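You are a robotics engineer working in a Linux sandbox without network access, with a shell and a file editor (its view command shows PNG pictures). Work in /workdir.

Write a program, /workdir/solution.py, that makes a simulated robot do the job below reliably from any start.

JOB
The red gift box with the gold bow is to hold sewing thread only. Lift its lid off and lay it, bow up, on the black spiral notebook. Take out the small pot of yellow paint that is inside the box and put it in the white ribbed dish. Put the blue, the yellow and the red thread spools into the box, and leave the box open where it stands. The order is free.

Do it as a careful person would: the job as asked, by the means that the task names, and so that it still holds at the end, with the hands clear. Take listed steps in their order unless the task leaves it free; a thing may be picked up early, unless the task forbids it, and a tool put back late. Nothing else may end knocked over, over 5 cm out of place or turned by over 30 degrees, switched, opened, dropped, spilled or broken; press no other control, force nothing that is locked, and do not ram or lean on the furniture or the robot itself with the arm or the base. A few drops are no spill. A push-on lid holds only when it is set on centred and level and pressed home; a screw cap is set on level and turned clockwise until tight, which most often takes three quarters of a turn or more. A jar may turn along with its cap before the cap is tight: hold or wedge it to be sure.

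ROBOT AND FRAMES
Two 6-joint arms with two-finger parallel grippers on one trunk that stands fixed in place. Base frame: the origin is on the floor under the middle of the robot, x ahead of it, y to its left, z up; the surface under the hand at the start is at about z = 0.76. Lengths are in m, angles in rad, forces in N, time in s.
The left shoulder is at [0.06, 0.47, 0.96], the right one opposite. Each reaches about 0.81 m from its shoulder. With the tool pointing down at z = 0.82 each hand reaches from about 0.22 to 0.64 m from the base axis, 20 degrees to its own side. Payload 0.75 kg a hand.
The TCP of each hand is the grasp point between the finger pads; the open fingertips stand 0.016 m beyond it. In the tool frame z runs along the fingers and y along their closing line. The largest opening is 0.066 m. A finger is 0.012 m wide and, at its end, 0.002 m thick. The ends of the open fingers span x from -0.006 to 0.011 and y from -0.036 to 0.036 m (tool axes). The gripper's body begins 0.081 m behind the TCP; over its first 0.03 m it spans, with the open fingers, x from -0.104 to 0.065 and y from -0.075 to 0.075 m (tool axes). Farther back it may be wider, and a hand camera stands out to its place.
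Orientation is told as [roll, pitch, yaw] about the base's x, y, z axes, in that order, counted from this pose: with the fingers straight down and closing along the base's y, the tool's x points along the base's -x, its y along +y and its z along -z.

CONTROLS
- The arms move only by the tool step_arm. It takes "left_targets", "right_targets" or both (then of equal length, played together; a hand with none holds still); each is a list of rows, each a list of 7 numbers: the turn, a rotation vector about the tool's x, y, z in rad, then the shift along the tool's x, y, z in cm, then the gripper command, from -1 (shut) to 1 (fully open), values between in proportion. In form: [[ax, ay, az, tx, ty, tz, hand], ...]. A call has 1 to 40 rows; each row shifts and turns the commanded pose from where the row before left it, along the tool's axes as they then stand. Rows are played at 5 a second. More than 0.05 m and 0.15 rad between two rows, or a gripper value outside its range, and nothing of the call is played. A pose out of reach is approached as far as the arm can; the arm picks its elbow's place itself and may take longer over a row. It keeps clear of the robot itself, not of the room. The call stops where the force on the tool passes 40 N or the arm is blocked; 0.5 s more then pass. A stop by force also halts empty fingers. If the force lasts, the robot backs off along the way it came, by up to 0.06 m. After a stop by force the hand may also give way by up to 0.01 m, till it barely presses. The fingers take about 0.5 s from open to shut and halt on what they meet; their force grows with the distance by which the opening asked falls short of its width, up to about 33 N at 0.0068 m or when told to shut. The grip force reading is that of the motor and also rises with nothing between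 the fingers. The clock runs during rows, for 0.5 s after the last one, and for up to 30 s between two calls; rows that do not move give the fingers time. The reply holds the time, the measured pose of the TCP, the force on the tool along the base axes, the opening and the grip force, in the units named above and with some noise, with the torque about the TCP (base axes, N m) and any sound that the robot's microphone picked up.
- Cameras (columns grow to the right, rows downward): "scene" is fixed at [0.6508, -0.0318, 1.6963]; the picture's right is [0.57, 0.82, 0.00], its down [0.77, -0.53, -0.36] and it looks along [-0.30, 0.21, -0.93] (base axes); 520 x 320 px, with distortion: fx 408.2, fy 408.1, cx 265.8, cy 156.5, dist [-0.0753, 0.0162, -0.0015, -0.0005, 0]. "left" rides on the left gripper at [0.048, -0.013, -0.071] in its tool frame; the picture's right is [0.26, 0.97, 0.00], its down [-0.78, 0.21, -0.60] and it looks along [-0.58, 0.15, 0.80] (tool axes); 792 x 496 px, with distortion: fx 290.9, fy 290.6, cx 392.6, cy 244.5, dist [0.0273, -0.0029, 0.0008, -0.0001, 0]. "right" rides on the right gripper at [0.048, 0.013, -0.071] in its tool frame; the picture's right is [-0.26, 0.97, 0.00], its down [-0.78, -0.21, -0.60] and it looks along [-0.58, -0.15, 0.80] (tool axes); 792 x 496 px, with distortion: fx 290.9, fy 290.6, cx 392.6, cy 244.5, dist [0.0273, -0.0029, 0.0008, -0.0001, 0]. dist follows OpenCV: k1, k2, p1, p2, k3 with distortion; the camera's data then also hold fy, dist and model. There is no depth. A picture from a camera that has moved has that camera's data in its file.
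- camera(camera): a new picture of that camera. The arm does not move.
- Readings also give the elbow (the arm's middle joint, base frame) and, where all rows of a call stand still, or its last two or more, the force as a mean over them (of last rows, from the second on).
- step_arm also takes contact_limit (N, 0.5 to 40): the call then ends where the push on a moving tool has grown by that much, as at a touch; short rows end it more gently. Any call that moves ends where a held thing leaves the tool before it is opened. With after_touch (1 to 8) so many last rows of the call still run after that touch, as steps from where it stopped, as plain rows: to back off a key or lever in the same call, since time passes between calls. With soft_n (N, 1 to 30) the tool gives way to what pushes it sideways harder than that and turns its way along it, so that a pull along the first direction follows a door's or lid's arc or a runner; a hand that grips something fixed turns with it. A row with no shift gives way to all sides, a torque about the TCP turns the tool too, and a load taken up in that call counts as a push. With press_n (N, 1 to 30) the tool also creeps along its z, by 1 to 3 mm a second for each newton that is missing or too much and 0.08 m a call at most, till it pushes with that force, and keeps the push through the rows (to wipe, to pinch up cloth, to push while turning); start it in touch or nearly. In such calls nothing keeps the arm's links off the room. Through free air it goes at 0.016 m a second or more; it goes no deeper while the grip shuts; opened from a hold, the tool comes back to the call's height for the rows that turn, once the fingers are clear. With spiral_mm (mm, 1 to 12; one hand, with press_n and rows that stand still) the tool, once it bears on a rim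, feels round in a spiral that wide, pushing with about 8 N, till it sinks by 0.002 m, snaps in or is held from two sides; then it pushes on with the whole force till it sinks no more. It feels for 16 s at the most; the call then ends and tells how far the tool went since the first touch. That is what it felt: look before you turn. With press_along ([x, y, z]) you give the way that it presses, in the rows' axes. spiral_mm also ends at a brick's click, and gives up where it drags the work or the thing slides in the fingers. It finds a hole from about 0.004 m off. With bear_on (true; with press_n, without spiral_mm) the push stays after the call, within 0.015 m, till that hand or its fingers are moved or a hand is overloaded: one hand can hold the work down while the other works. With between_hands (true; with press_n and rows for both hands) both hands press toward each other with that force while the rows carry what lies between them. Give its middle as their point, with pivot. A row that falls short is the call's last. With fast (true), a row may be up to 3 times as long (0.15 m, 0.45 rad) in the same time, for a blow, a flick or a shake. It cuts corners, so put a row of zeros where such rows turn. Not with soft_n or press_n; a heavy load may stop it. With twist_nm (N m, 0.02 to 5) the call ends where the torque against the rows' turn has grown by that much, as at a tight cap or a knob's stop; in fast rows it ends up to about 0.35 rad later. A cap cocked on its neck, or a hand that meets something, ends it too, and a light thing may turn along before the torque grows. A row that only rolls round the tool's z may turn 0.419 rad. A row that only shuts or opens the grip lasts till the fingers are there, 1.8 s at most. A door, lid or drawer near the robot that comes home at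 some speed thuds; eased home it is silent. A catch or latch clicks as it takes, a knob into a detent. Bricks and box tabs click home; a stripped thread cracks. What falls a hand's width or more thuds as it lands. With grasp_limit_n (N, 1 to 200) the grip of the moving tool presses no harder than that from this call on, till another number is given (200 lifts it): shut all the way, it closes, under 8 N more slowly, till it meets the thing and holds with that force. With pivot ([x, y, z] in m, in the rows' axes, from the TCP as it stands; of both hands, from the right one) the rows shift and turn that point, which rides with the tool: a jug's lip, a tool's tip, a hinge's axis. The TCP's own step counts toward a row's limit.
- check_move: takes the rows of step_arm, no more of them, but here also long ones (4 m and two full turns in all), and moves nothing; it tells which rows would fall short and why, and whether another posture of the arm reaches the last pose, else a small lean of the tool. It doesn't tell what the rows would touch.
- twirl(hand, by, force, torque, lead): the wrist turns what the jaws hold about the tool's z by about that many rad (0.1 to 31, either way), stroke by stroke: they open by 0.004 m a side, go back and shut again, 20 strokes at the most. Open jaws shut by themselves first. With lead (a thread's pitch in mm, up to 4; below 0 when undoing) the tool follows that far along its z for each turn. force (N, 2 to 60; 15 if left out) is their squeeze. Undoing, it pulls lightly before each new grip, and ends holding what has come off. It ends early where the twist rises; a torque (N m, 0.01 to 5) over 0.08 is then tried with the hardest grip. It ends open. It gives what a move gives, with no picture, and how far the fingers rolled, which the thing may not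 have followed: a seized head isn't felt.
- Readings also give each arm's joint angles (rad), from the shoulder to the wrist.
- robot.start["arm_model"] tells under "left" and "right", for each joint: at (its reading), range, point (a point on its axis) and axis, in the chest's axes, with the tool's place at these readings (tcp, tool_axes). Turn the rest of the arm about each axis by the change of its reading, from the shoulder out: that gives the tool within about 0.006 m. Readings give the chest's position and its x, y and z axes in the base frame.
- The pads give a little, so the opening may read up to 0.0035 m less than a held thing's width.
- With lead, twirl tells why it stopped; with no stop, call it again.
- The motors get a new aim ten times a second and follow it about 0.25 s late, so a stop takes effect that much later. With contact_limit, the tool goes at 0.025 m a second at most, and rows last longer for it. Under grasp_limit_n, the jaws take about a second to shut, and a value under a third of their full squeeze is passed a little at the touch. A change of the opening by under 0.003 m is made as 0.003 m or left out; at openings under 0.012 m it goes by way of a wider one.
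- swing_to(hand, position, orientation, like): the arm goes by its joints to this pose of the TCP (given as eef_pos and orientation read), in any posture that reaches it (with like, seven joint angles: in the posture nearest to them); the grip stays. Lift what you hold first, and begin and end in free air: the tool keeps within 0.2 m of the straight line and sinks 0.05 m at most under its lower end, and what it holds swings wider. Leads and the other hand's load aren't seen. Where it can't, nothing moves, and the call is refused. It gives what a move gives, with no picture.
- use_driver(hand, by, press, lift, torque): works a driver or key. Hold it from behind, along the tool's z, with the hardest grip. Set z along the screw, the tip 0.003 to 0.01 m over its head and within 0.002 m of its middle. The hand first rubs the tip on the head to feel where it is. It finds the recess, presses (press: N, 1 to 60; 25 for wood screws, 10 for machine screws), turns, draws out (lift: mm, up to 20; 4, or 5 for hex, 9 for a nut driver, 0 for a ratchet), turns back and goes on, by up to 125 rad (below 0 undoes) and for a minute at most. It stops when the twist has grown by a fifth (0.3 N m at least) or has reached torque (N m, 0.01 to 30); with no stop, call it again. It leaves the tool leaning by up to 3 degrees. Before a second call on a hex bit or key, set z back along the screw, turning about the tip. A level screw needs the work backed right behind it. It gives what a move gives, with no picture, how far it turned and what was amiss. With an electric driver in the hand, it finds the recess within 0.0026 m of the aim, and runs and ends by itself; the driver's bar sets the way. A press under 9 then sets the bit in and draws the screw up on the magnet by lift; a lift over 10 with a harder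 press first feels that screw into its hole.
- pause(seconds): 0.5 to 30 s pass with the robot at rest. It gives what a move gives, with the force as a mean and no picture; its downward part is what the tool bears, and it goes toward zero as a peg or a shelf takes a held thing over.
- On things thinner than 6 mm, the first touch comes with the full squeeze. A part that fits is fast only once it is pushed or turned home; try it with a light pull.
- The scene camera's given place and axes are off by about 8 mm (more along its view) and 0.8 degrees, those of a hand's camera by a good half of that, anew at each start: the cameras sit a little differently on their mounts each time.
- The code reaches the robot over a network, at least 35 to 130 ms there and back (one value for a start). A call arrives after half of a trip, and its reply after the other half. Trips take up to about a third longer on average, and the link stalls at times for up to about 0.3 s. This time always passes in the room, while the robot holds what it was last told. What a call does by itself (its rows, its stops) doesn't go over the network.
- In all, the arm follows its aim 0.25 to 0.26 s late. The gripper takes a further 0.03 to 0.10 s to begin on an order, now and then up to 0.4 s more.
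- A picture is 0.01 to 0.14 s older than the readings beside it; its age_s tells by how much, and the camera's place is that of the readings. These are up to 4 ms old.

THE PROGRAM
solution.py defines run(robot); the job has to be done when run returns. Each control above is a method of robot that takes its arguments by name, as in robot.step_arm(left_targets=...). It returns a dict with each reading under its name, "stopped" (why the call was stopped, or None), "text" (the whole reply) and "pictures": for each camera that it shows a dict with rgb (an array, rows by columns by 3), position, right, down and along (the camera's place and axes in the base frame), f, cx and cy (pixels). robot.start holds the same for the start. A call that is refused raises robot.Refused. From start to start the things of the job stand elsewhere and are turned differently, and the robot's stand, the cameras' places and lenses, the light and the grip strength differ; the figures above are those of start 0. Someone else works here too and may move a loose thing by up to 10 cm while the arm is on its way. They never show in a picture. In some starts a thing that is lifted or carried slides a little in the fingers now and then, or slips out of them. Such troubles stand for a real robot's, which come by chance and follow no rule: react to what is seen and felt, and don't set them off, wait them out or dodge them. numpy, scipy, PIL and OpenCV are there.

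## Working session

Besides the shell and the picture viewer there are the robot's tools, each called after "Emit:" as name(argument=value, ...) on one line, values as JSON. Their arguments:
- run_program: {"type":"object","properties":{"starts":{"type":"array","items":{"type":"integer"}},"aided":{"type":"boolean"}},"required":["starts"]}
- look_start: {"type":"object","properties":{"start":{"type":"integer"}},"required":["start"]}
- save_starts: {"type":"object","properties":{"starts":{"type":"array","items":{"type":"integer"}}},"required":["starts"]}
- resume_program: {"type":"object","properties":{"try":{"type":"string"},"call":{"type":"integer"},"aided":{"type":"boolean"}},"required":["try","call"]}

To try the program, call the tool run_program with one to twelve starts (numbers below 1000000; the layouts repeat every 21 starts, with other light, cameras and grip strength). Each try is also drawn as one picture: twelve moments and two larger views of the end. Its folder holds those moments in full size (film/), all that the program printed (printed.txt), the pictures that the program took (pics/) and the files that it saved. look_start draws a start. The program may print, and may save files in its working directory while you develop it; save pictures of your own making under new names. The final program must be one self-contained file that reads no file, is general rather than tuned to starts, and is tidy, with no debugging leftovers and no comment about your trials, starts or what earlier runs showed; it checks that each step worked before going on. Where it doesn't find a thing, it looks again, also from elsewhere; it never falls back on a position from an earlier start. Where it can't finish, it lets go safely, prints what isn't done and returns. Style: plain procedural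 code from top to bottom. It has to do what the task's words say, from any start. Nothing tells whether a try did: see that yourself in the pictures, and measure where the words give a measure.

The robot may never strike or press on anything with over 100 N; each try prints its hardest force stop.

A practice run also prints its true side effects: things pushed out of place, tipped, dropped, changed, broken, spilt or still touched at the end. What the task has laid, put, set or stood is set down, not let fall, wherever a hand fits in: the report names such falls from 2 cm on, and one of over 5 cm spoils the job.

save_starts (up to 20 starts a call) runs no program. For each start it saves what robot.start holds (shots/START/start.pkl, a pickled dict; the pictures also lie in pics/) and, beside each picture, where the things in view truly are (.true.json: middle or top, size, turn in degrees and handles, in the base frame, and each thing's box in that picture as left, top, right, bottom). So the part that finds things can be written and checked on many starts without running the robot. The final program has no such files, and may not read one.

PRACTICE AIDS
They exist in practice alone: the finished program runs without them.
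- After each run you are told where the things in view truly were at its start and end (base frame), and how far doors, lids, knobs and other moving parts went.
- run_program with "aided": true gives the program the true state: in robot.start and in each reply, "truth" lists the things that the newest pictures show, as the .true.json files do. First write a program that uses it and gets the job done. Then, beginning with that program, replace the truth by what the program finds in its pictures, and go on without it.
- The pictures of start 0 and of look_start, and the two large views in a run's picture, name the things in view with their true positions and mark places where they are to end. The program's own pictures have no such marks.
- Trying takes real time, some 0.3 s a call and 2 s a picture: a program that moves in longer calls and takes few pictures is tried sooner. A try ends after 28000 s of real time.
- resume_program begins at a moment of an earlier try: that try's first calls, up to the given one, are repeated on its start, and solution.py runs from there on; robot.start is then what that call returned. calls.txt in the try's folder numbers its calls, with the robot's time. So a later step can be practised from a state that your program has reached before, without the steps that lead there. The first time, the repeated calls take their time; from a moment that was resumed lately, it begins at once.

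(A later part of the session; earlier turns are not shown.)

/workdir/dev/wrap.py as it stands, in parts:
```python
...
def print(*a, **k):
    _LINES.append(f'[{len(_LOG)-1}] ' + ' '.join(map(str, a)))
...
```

Emit:
run_program(starts=[143592,915210,515137,729241,889208,376679,970221,361443,701350,847272])

```text
start 143592: the program ran to its end; ended at 571 s after 366 calls; force stops 0; side effects: none; picture: runs/046_start143592/film.png
truly, at the start (base frame, m): box lid middle [0.5, 0.1, 0.857], turned -90.0 degrees; sketchbook middle [0.384, 0.35, 0.766], turned 153.0 degrees; bead dish top [0.55, -0.04, 0.768], turned -90.0 degrees; thread spool middle [0.325, -0.05, 0.781], turned -141.0 degrees; thread spool middle [0.398, -0.112, 0.781], turned 77.0 degrees; thread spool middle [0.348, 0.027, 0.781], turned 75.0 degrees; spare gift box middle [0.5, 0.1, 0.808], turned -90.0 degrees; moss bag middle [0.339, -0.25, 0.77]; silicone finger cap middle [0.548, 0.407, 0.767], turned 161.0 degrees; bead dish middle [0.55, -0.04, 0.783], turned -90.0 degrees; display base middle [0.55, -0.135, 0.766], turned -90.0 degrees; silicone finger cap middle [0.6, 0.423, 0.767], turned -137.0 degrees
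truly, at the end (base frame, m): box lid middle [0.382, 0.349, 0.799], turned -27.0 degrees; sketchbook middle [0.384, 0.35, 0.766], turned 153.0 degrees; yellow paint pot middle [0.549, -0.04, 0.789], turned -132.0 degrees; bead dish top [0.55, -0.04, 0.768], turned -90.0 degrees; thread spool middle [0.522, 0.1, 0.785], turned -82.0 degrees; spare box top [0.499, 0.101, 0.764], turned -92.0 degrees; thread spool middle [0.481, 0.1, 0.785], turned 155.0 degrees; thread spool middle [0.497, 0.131, 0.785], turned 24.0 degrees; moss bag middle [0.339, -0.25, 0.77]; silicone finger cap middle [0.548, 0.407, 0.767], turned 161.0 degrees; silicone finger cap middle [0.6, 0.423, 0.767], turned -137.0 degrees; spare gift box middle [0.499, 0.101, 0.808], turned -92.0 degrees
truly, parts that move: doll head turns from 0 (shut) to 90 (open) degrees: 0 at the start, 0 to 0 on the way, 0 at the end; doll right arm turns from 0 (shut) to 60 (open) degrees: -0 at the start, -0 to -0 on the way, -0 at the end; glue gun trigger turns from 0 (shut) to 17 (open) degrees: -0 at the start, -0 to -0 on the way, -0 at the end; glue gun switch slides from 0 (shut) to 8 (open) mm: 8 at the start, 8 to 8 on the way, 8 at the end; loaded glue stick slides from 0 (shut) to 110 (open) mm: 0 at the start, 0 to 0 on the way, 0 at the end; glue gun stand turns from 70 (shut) to 0 (open) degrees: 0 at the start, 0 to 0 on the way, 0 at the end

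start 915210: the program ran to its end; ended at 630 s after 409 calls; force stops 0; side effects: none; picture: runs/046_start915210/film.png
truly, at the start (base frame, m): box lid middle [0.5, 0.1, 0.857], turned -90.0 degrees; sketchbook middle [0.375, 0.326, 0.766], turned 106.0 degrees; bead dish top [0.55, -0.04, 0.768], turned -90.0 degrees; thread spool middle [0.405, -0.158, 0.781], turned 149.0 degrees; thread spool middle [0.309, -0.082, 0.781], turned -148.0 degrees; thread spool middle [0.467, -0.109, 0.781], turned 141.0 degrees; moss bag middle [0.339, -0.25, 0.77]; spare gift box middle [0.5, 0.1, 0.808], turned -90.0 degrees; bead dish middle [0.55, -0.04, 0.783], turned -90.0 degrees; display base middle [0.55, -0.135, 0.766], turned -90.0 degrees; silicone finger cap middle [0.548, 0.408, 0.767], turned 161.0 degrees
truly, at the end (base frame, m): box lid middle [0.377, 0.329, 0.799], turned 14.0 degrees; sketchbook middle [0.375, 0.326, 0.766], turned 106.0 degrees; yellow paint pot middle [0.552, -0.04, 0.789], turned -166.0 degrees; bead dish top [0.55, -0.04, 0.768], turned -90.0 degrees; thread spool middle [0.504, 0.126, 0.785], turned 116.0 degrees; spare box top [0.501, 0.099, 0.764], turned -91.0 degrees; thread spool middle [0.536, 0.103, 0.785], turned -85.0 degrees; thread spool middle [0.472, 0.1, 0.785], turned -165.0 degrees; moss bag middle [0.339, -0.25, 0.77]; silicone finger cap middle [0.548, 0.408, 0.767], turned 161.0 degrees; silicone finger cap middle [0.6, 0.423, 0.767], turned -137.0 degrees; paint rag middle [0.608, -0.367, 0.761], its own corners [[0.498, -0.274, 0.761], [0.513, -0.471, 0.761], [0.711, -0.457, 0.761], [0.696, -0.26, 0.761]], 100% lying open
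truly, parts that move: doll head turns from 0 (shut) to 90 (open) degrees: 0 at the start, 0 to 0 on the way, 0 at the end; glue gun trigger turns from 0 (shut) to 17 (open) degrees: -0 at the start, -0 to -0 on the way, -0 at the end; glue gun switch slides from 0 (shut) to 8 (open) mm: 8 at the start, 8 to 8 on the way, 8 at the end; glue gun stand turns from 70 (shut) to 0 (open) degrees: 0 at the start, 0 to 0 on the way, 0 at the end; doll right arm turns from 0 (shut) to 60 (open) degrees: -0 at the start, -0 to -0 on the way, -0 at the end; loaded glue stick slides from 0 (shut) to 110 (open) mm: 0 at the start, 0 to 0 on the way, 0 at the end

start 515137: the program ran to its end; ended at 552 s after 364 calls; force stops 0; side effects: none; picture: runs/046_start515137/film.png
truly, at the start (base frame, m): box lid middle [0.5, 0.15, 0.857], turned -90.0 degrees; sketchbook middle [0.5, 0.34, 0.766], turned -90.0 degrees; bead dish top [0.55, 0.01, 0.768], turned -90.0 degrees; thread spool middle [0.326, 0.048, 0.781], turned -7.0 degrees; thread spool middle [0.34, -0.093, 0.781], turned 137.0 degrees; thread spool middle [0.449, -0.064, 0.781], turned 179.0 degrees; moss bag middle [0.339, -0.2, 0.77]; spare gift box middle [0.5, 0.15, 0.808], turned -90.0 degrees; bead dish middle [0.55, 0.01, 0.783], turned -90.0 degrees; display base middle [0.55, -0.085, 0.766], turned -90.0 degrees; silicone finger cap middle [0.548, 0.458, 0.767], turned 161.0 degrees; silicone finger cap middle [0.6, 0.473, 0.767], turned -137.0 degrees
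truly, at the end (base frame, m): box lid middle [0.499, 0.336, 0.799], turned -3.0 degrees; sketchbook middle [0.5, 0.34, 0.766], turned -90.0 degrees; yellow paint pot middle [0.549, 0.01, 0.789], turned -100.0 degrees; bead dish top [0.55, 0.01, 0.768], turned -90.0 degrees; thread spool middle [0.516, 0.146, 0.785], turned 47.0 degrees; spare box top [0.5, 0.149, 0.764], turned -92.0 degrees; thread spool middle [0.498, 0.108, 0.785], turned 109.0 degrees; thread spool middle [0.503, 0.18, 0.785], turned 162.0 degrees; moss bag middle [0.339, -0.2, 0.77]; silicone finger cap middle [0.548, 0.458, 0.767], turned 161.0 degrees; spare gift box middle [0.5, 0.149, 0.808], turned -92.0 degrees; paint rag middle [0.608, -0.317, 0.761], its own corners [[0.498, -0.224, 0.761], [0.513, -0.421, 0.761], [0.711, -0.407, 0.761], [0.696, -0.21, 0.761]], 100% lying open
truly, parts that move: doll head turns from 0 (shut) to 90 (open) degrees: 0 at the start, 0 to 0 on the way, 0 at the end; glue gun trigger turns from 0 (shut) to 17 (open) degrees: -0 at the start, -0 to -0 on the way, -0 at the end; doll left arm turns from 0 (shut) to 60 (open) degrees: -0 at the start, -0 to -0 on the way, -0 at the end; glue gun stand turns from 70 (shut) to 0 (open) degrees: 0 at the start, 0 to 0 on the way, 0 at the end

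start 729241: the program ran to its end; ended at 514 s after 322 calls; force stops 0; side effects: none; picture: runs/046_start729241/film.png
truly, at the start (base frame, m): box lid middle [0.5, 0.1, 0.857], turned -90.0 degrees; sketchbook middle [0.437, 0.276, 0.766], turned -98.0 degrees; bead dish top [0.55, -0.04, 0.768], turned -90.0 degrees; thread spool middle [0.325, -0.062, 0.781], turned 20.0 degrees; thread spool middle [0.414, -0.036, 0.781], turned 23.0 degrees; thread spool middle [0.308, -0.012, 0.781], turned 94.0 degrees; spare gift box middle [0.5, 0.1, 0.808], turned -90.0 degrees; moss bag middle [0.339, -0.25, 0.77]; bead dish middle [0.55, -0.04, 0.783], turned -90.0 degrees; display base middle [0.55, -0.135, 0.766], turned -90.0 degrees; silicone finger cap middle [0.548, 0.408, 0.767], turned 161.0 degrees
truly, at the end (base frame, m): box lid middle [0.436, 0.275, 0.799], turned -9.0 degrees; sketchbook middle [0.437, 0.276, 0.766], turned -98.0 degrees; yellow paint pot middle [0.549, -0.039, 0.789], turned -130.0 degrees; bead dish top [0.55, -0.04, 0.768], turned -90.0 degrees; thread spool middle [0.534, 0.108, 0.785], turned 83.0 degrees; spare box top [0.501, 0.101, 0.764], turned -91.0 degrees; thread spool middle [0.507, 0.067, 0.785], turned 7.0 degrees; thread spool middle [0.475, 0.1, 0.785], turned 160.0 degrees; moss bag middle [0.339, -0.25, 0.77]; silicone finger cap middle [0.548, 0.408, 0.767], turned 161.0 degrees; silicone finger cap middle [0.6, 0.423, 0.767], turned -137.0 degrees; paint rag middle [0.608, -0.367, 0.761], its own corners [[0.498, -0.274, 0.761], [0.513, -0.471, 0.761], [0.711, -0.457, 0.761], [0.696, -0.26, 0.761]], 100% lying open
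truly, parts that move: doll head turns from 0 (shut) to 90 (open) degrees: 0 at the start, 0 to 0 on the way, 0 at the end; glue gun trigger turns from 0 (shut) to 17 (open) degrees: -0 at the start, -0 to -0 on the way, -0 at the end; glue gun switch slides from 0 (shut) to 8 (open) mm: 8 at the start, 8 to 8 on the way, 8 at the end; glue gun stand turns from 70 (shut) to 0 (open) degrees: 0 at the start, 0 to 0 on the way, 0 at the end

start 889208: the program ran to its end; ended at 489 s after 320 calls; force stops 0; side effects: none; picture: runs/046_start889208/film.png
truly, at the start (base frame, m): box lid middle [0.5, 0.1, 0.857], turned -90.0 degrees; sketchbook middle [0.365, 0.274, 0.766], turned 90.0 degrees; bead dish top [0.55, -0.04, 0.768], turned -90.0 degrees; thread spool middle [0.424, -0.069, 0.781], turned 79.0 degrees; thread spool middle [0.328, -0.124, 0.781], turned 29.0 degrees; thread spool middle [0.294, 0.044, 0.781], turned 129.0 degrees; spare gift box middle [0.5, 0.1, 0.808], turned -90.0 degrees; moss bag middle [0.339, -0.25, 0.77]; bead dish middle [0.55, -0.04, 0.783], turned -90.0 degrees; display base middle [0.55, -0.135, 0.766], turned -90.0 degrees; silicone finger cap middle [0.548, 0.408, 0.767], turned 161.0 degrees
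truly, at the end (base frame, m): box lid middle [0.364, 0.275, 0.799], turned 0.0 degrees; sketchbook middle [0.365, 0.274, 0.766], turned 90.0 degrees; yellow paint pot middle [0.548, -0.039, 0.789], turned -126.0 degrees; bead dish top [0.55, -0.04, 0.768], turned -90.0 degrees; thread spool middle [0.539, 0.091, 0.785], turned 143.0 degrees; spare box top [0.499, 0.1, 0.764], turned -90.0 degrees; thread spool middle [0.492, 0.058, 0.785], turned 4.0 degrees; thread spool middle [0.499, 0.121, 0.785], turned 98.0 degrees; moss bag middle [0.339, -0.25, 0.77]; silicone finger cap middle [0.548, 0.408, 0.767], turned 161.0 degrees; silicone finger cap middle [0.6, 0.423, 0.767], turned -137.0 degrees; paint rag middle [0.608, -0.367, 0.761], its own corners [[0.498, -0.274, 0.761], [0.513, -0.471, 0.761], [0.711, -0.457, 0.761], [0.696, -0.26, 0.761]], 100% lying open
truly, parts that move: doll head turns from 0 (shut) to 90 (open) degrees: 0 at the start, 0 to 0 on the way, 0 at the end; glue gun trigger turns from 0 (shut) to 17 (open) degrees: -0 at the start, -0 to -0 on the way, -0 at the end; glue gun stand turns from 70 (shut) to 0 (open) degrees: 0 at the start, 0 to 0 on the way, 0 at the end; loaded glue stick slides from 0 (shut) to 110 (open) mm: 0 at the start, 0 to 0 on the way, 0 at the end; glue gun switch slides from 0 (shut) to 8 (open) mm: 8 at the start, 8 to 8 on the way, 8 at the end

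start 376679: the program ran to its end; ended at 630 s after 416 calls; force stops 0; side effects: none; picture: runs/046_start376679/film.png
truly, at the start (base frame, m): box lid middle [0.5, 0.1, 0.857], turned -90.0 degrees; sketchbook middle [0.364, 0.314, 0.766], turned -10.0 degrees; bead dish top [0.55, -0.04, 0.768], turned -90.0 degrees; thread spool middle [0.456, -0.065, 0.781], turned -104.0 degrees; thread spool middle [0.427, -0.12, 0.781], turned 80.0 degrees; thread spool middle [0.387, -0.059, 0.781], turned 44.0 degrees; moss bag middle [0.339, -0.25, 0.77]; bead dish middle [0.55, -0.04, 0.783], turned -90.0 degrees; display base middle [0.55, -0.135, 0.766], turned -90.0 degrees; spare gift box middle [0.5, 0.1, 0.808], turned -90.0 degrees
truly, at the end (base frame, m): box lid middle [0.367, 0.326, 0.799], turned -12.0 degrees; sketchbook middle [0.364, 0.314, 0.766], turned -10.0 degrees; yellow paint pot middle [0.547, -0.039, 0.789], turned -110.0 degrees; bead dish top [0.55, -0.04, 0.768], turned -90.0 degrees; thread spool middle [0.492, 0.127, 0.785], turned -141.0 degrees; spare box top [0.502, 0.101, 0.764], turned -91.0 degrees; thread spool middle [0.524, 0.107, 0.785], turned 144.0 degrees; thread spool middle [0.502, 0.068, 0.785], turned 8.0 degrees; moss bag middle [0.339, -0.25, 0.77]; silicone finger cap middle [0.548, 0.408, 0.767], turned 161.0 degrees; silicone finger cap middle [0.6, 0.423, 0.767], turned -137.0 degrees; paint rag middle [0.608, -0.367, 0.761], its own corners [[0.498, -0.274, 0.761], [0.513, -0.471, 0.761], [0.711, -0.457, 0.761], [0.696, -0.26, 0.761]], 100% lying open
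truly, parts that move: doll head turns from 0 (shut) to 90 (open) degrees: 0 at the start, 0 to 0 on the way, 0 at the end; glue gun trigger turns from 0 (shut) to 17 (open) degrees: -0 at the start, -0 to -0 on the way, -0 at the end; glue gun switch slides from 0 (shut) to 8 (open) mm: 8 at the start, 8 to 8 on the way, 8 at the end; glue gun stand turns from 70 (shut) to 0 (open) degrees: 0 at the start, 0 to 0 on the way, 0 at the end; loaded glue stick slides from 0 (shut) to 110 (open) mm: 0 at the start, 0 to 0 on the way, 0 at the end; doll right arm turns from 0 (shut) to 60 (open) degrees: -0 at the start, -0 to -0 on the way, -0 at the end

start 970221: the program ran to its end; ended at 583 s after 368 calls; force stops 0; side effects: none; picture: runs/046_start970221/film.png
truly, at the start (base frame, m): box lid middle [0.5, 0.1, 0.857], turned -90.0 degrees; sketchbook middle [0.5, 0.29, 0.766], turned -90.0 degrees; bead dish top [0.55, -0.04, 0.768], turned -90.0 degrees; thread spool middle [0.403, -0.119, 0.781], turned 126.0 degrees; thread spool middle [0.412, -0.024, 0.781], turned 156.0 degrees; thread spool middle [0.381, 0.127, 0.781], turned -36.0 degrees; spare gift box middle [0.5, 0.1, 0.808], turned -90.0 degrees; moss bag middle [0.339, -0.25, 0.77]; silicone finger cap middle [0.548, 0.407, 0.767], turned 161.0 degrees; bead dish middle [0.55, -0.04, 0.783], turned -90.0 degrees; display base middle [0.55, -0.135, 0.766], turned -90.0 degrees; silicone finger cap middle [0.6, 0.423, 0.767], turned -137.0 degrees
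truly, at the end (base frame, m): box lid middle [0.501, 0.29, 0.799], turned -3.0 degrees; sketchbook middle [0.5, 0.29, 0.766], turned -90.0 degrees; yellow paint pot middle [0.551, -0.039, 0.789], turned -127.0 degrees; bead dish top [0.55, -0.04, 0.768], turned -90.0 degrees; thread spool middle [0.502, 0.117, 0.785], turned 108.0 degrees; spare box top [0.501, 0.1, 0.764], turned -92.0 degrees; thread spool middle [0.545, 0.098, 0.785], turned -116.0 degrees; thread spool middle [0.472, 0.094, 0.785], turned -28.0 degrees; moss bag middle [0.339, -0.25, 0.77]; silicone finger cap middle [0.548, 0.407, 0.767], turned 161.0 degrees; silicone finger cap middle [0.6, 0.423, 0.767], turned -137.0 degrees; paint rag middle [0.608, -0.367, 0.761], its own corners [[0.498, -0.274, 0.761], [0.513, -0.471, 0.761], [0.711, -0.457, 0.761], [0.696, -0.26, 0.761]], 100% lying open
truly, parts that move: doll head turns from 0 (shut) to 90 (open) degrees: 0 at the start, 0 to 0 on the way, 0 at the end; glue gun trigger turns from 0 (shut) to 17 (open) degrees: -0 at the start, -0 to -0 on the way, -0 at the end; glue gun switch slides from 0 (shut) to 8 (open) mm: 8 at the start, 8 to 8 on the way, 8 at the end; loaded glue stick slides from 0 (shut) to 110 (open) mm: 0 at the start, 0 to 0 on the way, 0 at the end; doll right arm turns from 0 (shut) to 60 (open) degrees: -0 at the start, -0 to -0 on the way, -0 at the end; glue gun stand turns from 70 (shut) to 0 (open) degrees: 0 at the start, 0 to 0 on the way, 0 at the end

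start 361443: the program ran to its end; ended at 560 s after 365 calls; force stops 0; side effects: none; picture: runs/046_start361443/film.png
truly, at the start (base frame, m): box lid middle [0.5, 0.1, 0.857], turned -90.0 degrees; sketchbook middle [0.547, 0.283, 0.766], turned -86.0 degrees; bead dish top [0.55, -0.04, 0.768], turned -90.0 degrees; thread spool middle [0.435, -0.017, 0.781], turned -34.0 degrees; thread spool middle [0.516, -0.24, 0.781], turned 17.0 degrees; thread spool middle [0.376, 0.057, 0.781], turned 67.0 degrees; spare gift box middle [0.5, 0.1, 0.808], turned -90.0 degrees; moss bag middle [0.339, -0.25, 0.77]; bead dish middle [0.55, -0.04, 0.783], turned -90.0 degrees; display base middle [0.55, -0.135, 0.766], turned -90.0 degrees
truly, at the end (base frame, m): box lid middle [0.548, 0.283, 0.799], turned 4.0 degrees; sketchbook middle [0.547, 0.283, 0.766], turned -86.0 degrees; yellow paint pot middle [0.55, -0.04, 0.789], turned -124.0 degrees; bead dish top [0.55, -0.04, 0.768], turned -90.0 degrees; thread spool middle [0.542, 0.099, 0.785], turned 51.0 degrees; spare box top [0.501, 0.101, 0.764], turned -90.0 degrees; thread spool middle [0.502, 0.1, 0.785], turned 112.0 degrees; thread spool middle [0.51, 0.132, 0.785], turned -13.0 degrees; moss bag middle [0.339, -0.25, 0.77]; silicone finger cap middle [0.548, 0.407, 0.767], turned 161.0 degrees; silicone finger cap middle [0.6, 0.423, 0.767], turned -137.0 degrees; paint rag middle [0.608, -0.367, 0.761], its own corners [[0.498, -0.274, 0.761], [0.513, -0.471, 0.761], [0.711, -0.457, 0.761], [0.696, -0.26, 0.761]], 100% lying open
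truly, parts that move: doll head turns from 0 (shut) to 90 (open) degrees: 0 at the start, 0 to 0 on the way, 0 at the end; glue gun trigger turns from 0 (shut) to 17 (open) degrees: -0 at the start, -0 to -0 on the way, -0 at the end; glue gun switch slides from 0 (shut) to 8 (open) mm: 8 at the start, 8 to 8 on the way, 8 at the end; loaded glue stick slides from 0 (shut) to 110 (open) mm: 0 at the start, 0 to 0 on the way, 0 at the end; doll right arm turns from 0 (shut) to 60 (open) degrees: -0 at the start, -0 to -0 on the way, -0 at the end; glue gun stand turns from 70 (shut) to 0 (open) degrees: 0 at the start, 0 to 0 on the way, 0 at the end; doll right leg turns from 0 (shut) to 80 (open) degrees: 0 at the start, 0 to 0 on the way, 0 at the end

start 701350: the program ran to its end; ended at 613 s after 407 calls; force stops 0; side effects: none; picture: runs/046_start701350/film.png
truly, at the start (base frame, m): box lid middle [0.5, 0.1, 0.857], turned -90.0 degrees; sketchbook middle [0.453, 0.265, 0.766], turned -95.0 degrees; bead dish top [0.55, -0.04, 0.768], turned -90.0 degrees; thread spool middle [0.349, -0.136, 0.781], turned -161.0 degrees; thread spool middle [0.485, -0.226, 0.781], turned -137.0 degrees; thread spool middle [0.301, 0.089, 0.781], turned 179.0 degrees; spare gift box middle [0.5, 0.1, 0.808], turned -90.0 degrees; moss bag middle [0.339, -0.25, 0.77]; silicone finger cap middle [0.548, 0.407, 0.767], turned 161.0 degrees; bead dish middle [0.55, -0.04, 0.783], turned -90.0 degrees; silicone finger cap middle [0.6, 0.423, 0.767], turned -137.0 degrees; display base middle [0.55, -0.135, 0.766], turned -90.0 degrees
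truly, at the end (base frame, m): box lid middle [0.452, 0.265, 0.799], turned -7.0 degrees; sketchbook middle [0.453, 0.265, 0.766], turned -95.0 degrees; yellow paint pot middle [0.548, -0.041, 0.789], turned -120.0 degrees; bead dish top [0.55, -0.04, 0.768], turned -90.0 degrees; thread spool middle [0.498, 0.124, 0.785], turned 158.0 degrees; spare box top [0.501, 0.101, 0.764], turned -91.0 degrees; thread spool middle [0.539, 0.105, 0.785], turned -53.0 degrees; thread spool middle [0.5, 0.067, 0.785], turned 148.0 degrees; moss bag middle [0.339, -0.25, 0.77]; silicone finger cap middle [0.548, 0.407, 0.767], turned 161.0 degrees; silicone finger cap middle [0.6, 0.423, 0.767], turned -137.0 degrees; paint rag middle [0.608, -0.367, 0.761], its own corners [[0.498, -0.274, 0.761], [0.513, -0.471, 0.761], [0.711, -0.457, 0.761], [0.696, -0.26, 0.761]], 100% lying open
truly, parts that move: doll head turns from 0 (shut) to 90 (open) degrees: 0 at the start, 0 to 0 on the way, 0 at the end; glue gun trigger turns from 0 (shut) to 17 (open) degrees: -0 at the start, -0 to -0 on the way, -0 at the end; glue gun switch slides from 0 (shut) to 8 (open) mm: 8 at the start, 8 to 8 on the way, 8 at the end; glue gun stand turns from 70 (shut) to 0 (open) degrees: 0 at the start, 0 to 0 on the way, 0 at the end

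start 847272: the program ran to its end; ended at 509 s after 321 calls; force stops 0; side effects: none; picture: runs/046_start847272/film.png
truly, at the start (base frame, m): box lid middle [0.5, 0.15, 0.857], turned -90.0 degrees; sketchbook middle [0.435, 0.326, 0.766], turned -96.0 degrees; bead dish top [0.55, 0.01, 0.768], turned -90.0 degrees; thread spool middle [0.349, -0.001, 0.781], turned 18.0 degrees; thread spool middle [0.408, -0.003, 0.781], turned 84.0 degrees; thread spool middle [0.394, 0.078, 0.781], turned 20.0 degrees; moss bag middle [0.339, -0.2, 0.77]; spare gift box middle [0.5, 0.15, 0.808], turned -90.0 degrees; silicone finger cap middle [0.548, 0.457, 0.767], turned 161.0 degrees; bead dish middle [0.55, 0.01, 0.783], turned -90.0 degrees; display base middle [0.55, -0.085, 0.766], turned -90.0 degrees; silicone finger cap middle [0.6, 0.473, 0.767], turned -137.0 degrees
truly, at the end (base frame, m): box lid middle [0.439, 0.324, 0.799], turned -6.0 degrees; sketchbook middle [0.435, 0.326, 0.766], turned -96.0 degrees; yellow paint pot middle [0.552, 0.007, 0.789], turned -105.0 degrees; bead dish top [0.55, 0.01, 0.768], turned -90.0 degrees; thread spool middle [0.518, 0.147, 0.785], turned 60.0 degrees; spare box top [0.501, 0.15, 0.764], turned -90.0 degrees; thread spool middle [0.505, 0.12, 0.785], turned 54.0 degrees; thread spool middle [0.504, 0.182, 0.785], turned -81.0 degrees; moss bag middle [0.339, -0.2, 0.77]; silicone finger cap middle [0.548, 0.457, 0.767], turned 161.0 degrees; spare gift box middle [0.501, 0.15, 0.808], turned -90.0 degrees; silicone finger cap middle [0.6, 0.473, 0.767], turned -137.0 degrees
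truly, parts that move: doll head turns from 0 (shut) to 90 (open) degrees: 0 at the start, 0 to 0 on the way, 0 at the end; glue gun trigger turns from 0 (shut) to 17 (open) degrees: -0 at the start, -0 to -0 on the way, -0 at the end; doll right arm turns from 0 (shut) to 60 (open) degrees: -0 at the start, -0 to -0 on the way, -0 at the end; loaded glue stick slides from 0 (shut) to 110 (open) mm: 0 at the start, 0 to 0 on the way, 0 at the end; glue gun switch slides from 0 (shut) to 8 (open) mm: 8 at the start, 8 to 8 on the way, 8 at the end
```

```bash
cd /workdir && md5sum solution.py keep/solution_039_final.py && cat runs/046_*/printed.txt runs/040_*/printed.txt runs/039_*/printed.txt | wc -c && python - <<'E'
from PIL import Image
import glob
ds=sorted(glob.glob('runs/046_*'))
ims=[Image.open(sorted(glob.glob(d+'/film/*.png'))[-1]).convert('RGB') for d in ds]
w,h=ims[0].size
cw,ch=int(w*.62),int(h*.62)
sheet=Image.new('RGB',(4*360,3*int(360*ch/cw)))
for k,im in enumerate(ims):
    c=im.crop((int(w*.15),int(h*.33),int(w*.15)+cw,int(h*.33)+ch)).resize((360,int(360*ch/cw)),Image.LANCZOS)
    sheet.paste(c,((k%4)*360,(k//4)*c.size[1]))
sheet.save('view/ends_046.png'); print(w,h,sheet.size)
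E
```

```text
fafbd198b575ee4b8ae40383e8f81568  solution.py
fafbd198b575ee4b8ae40383e8f81568  keep/solution_039_final.py
0
640 400 (1440, 675)
```

View /workdir/view/ends_046.png

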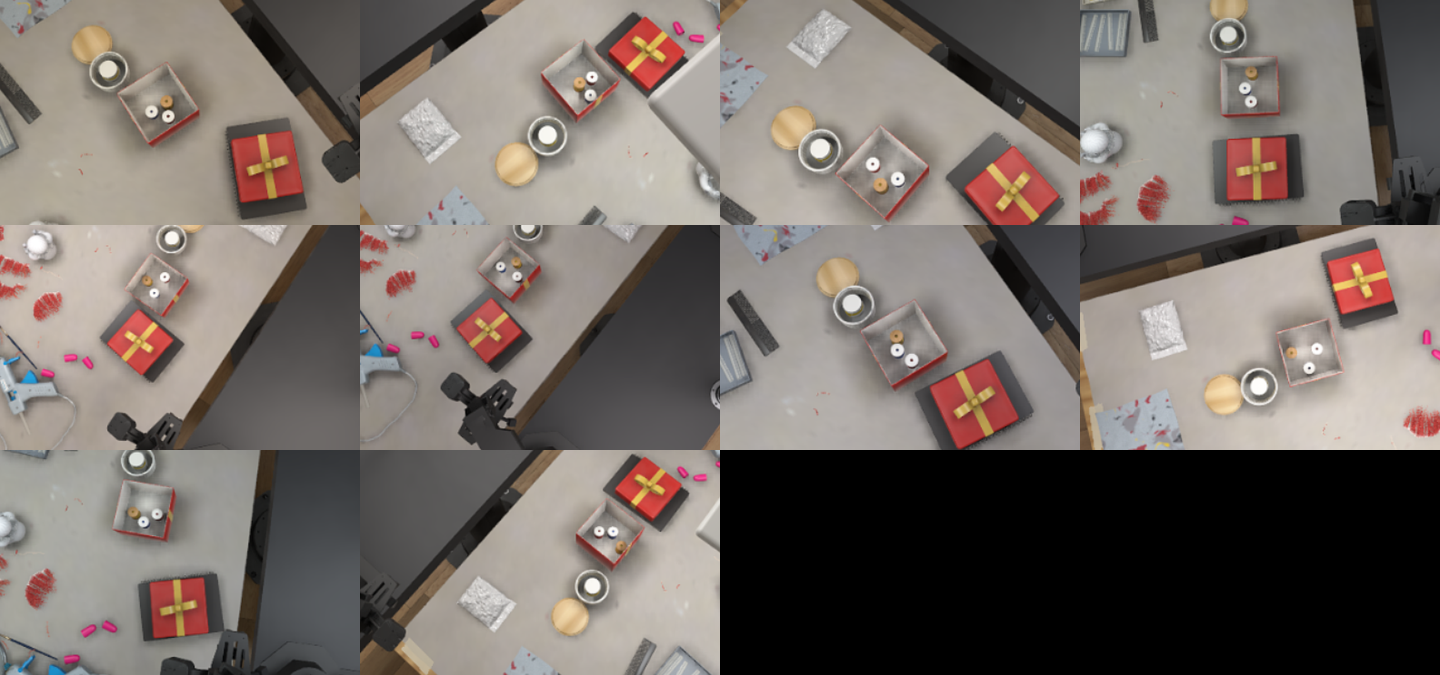

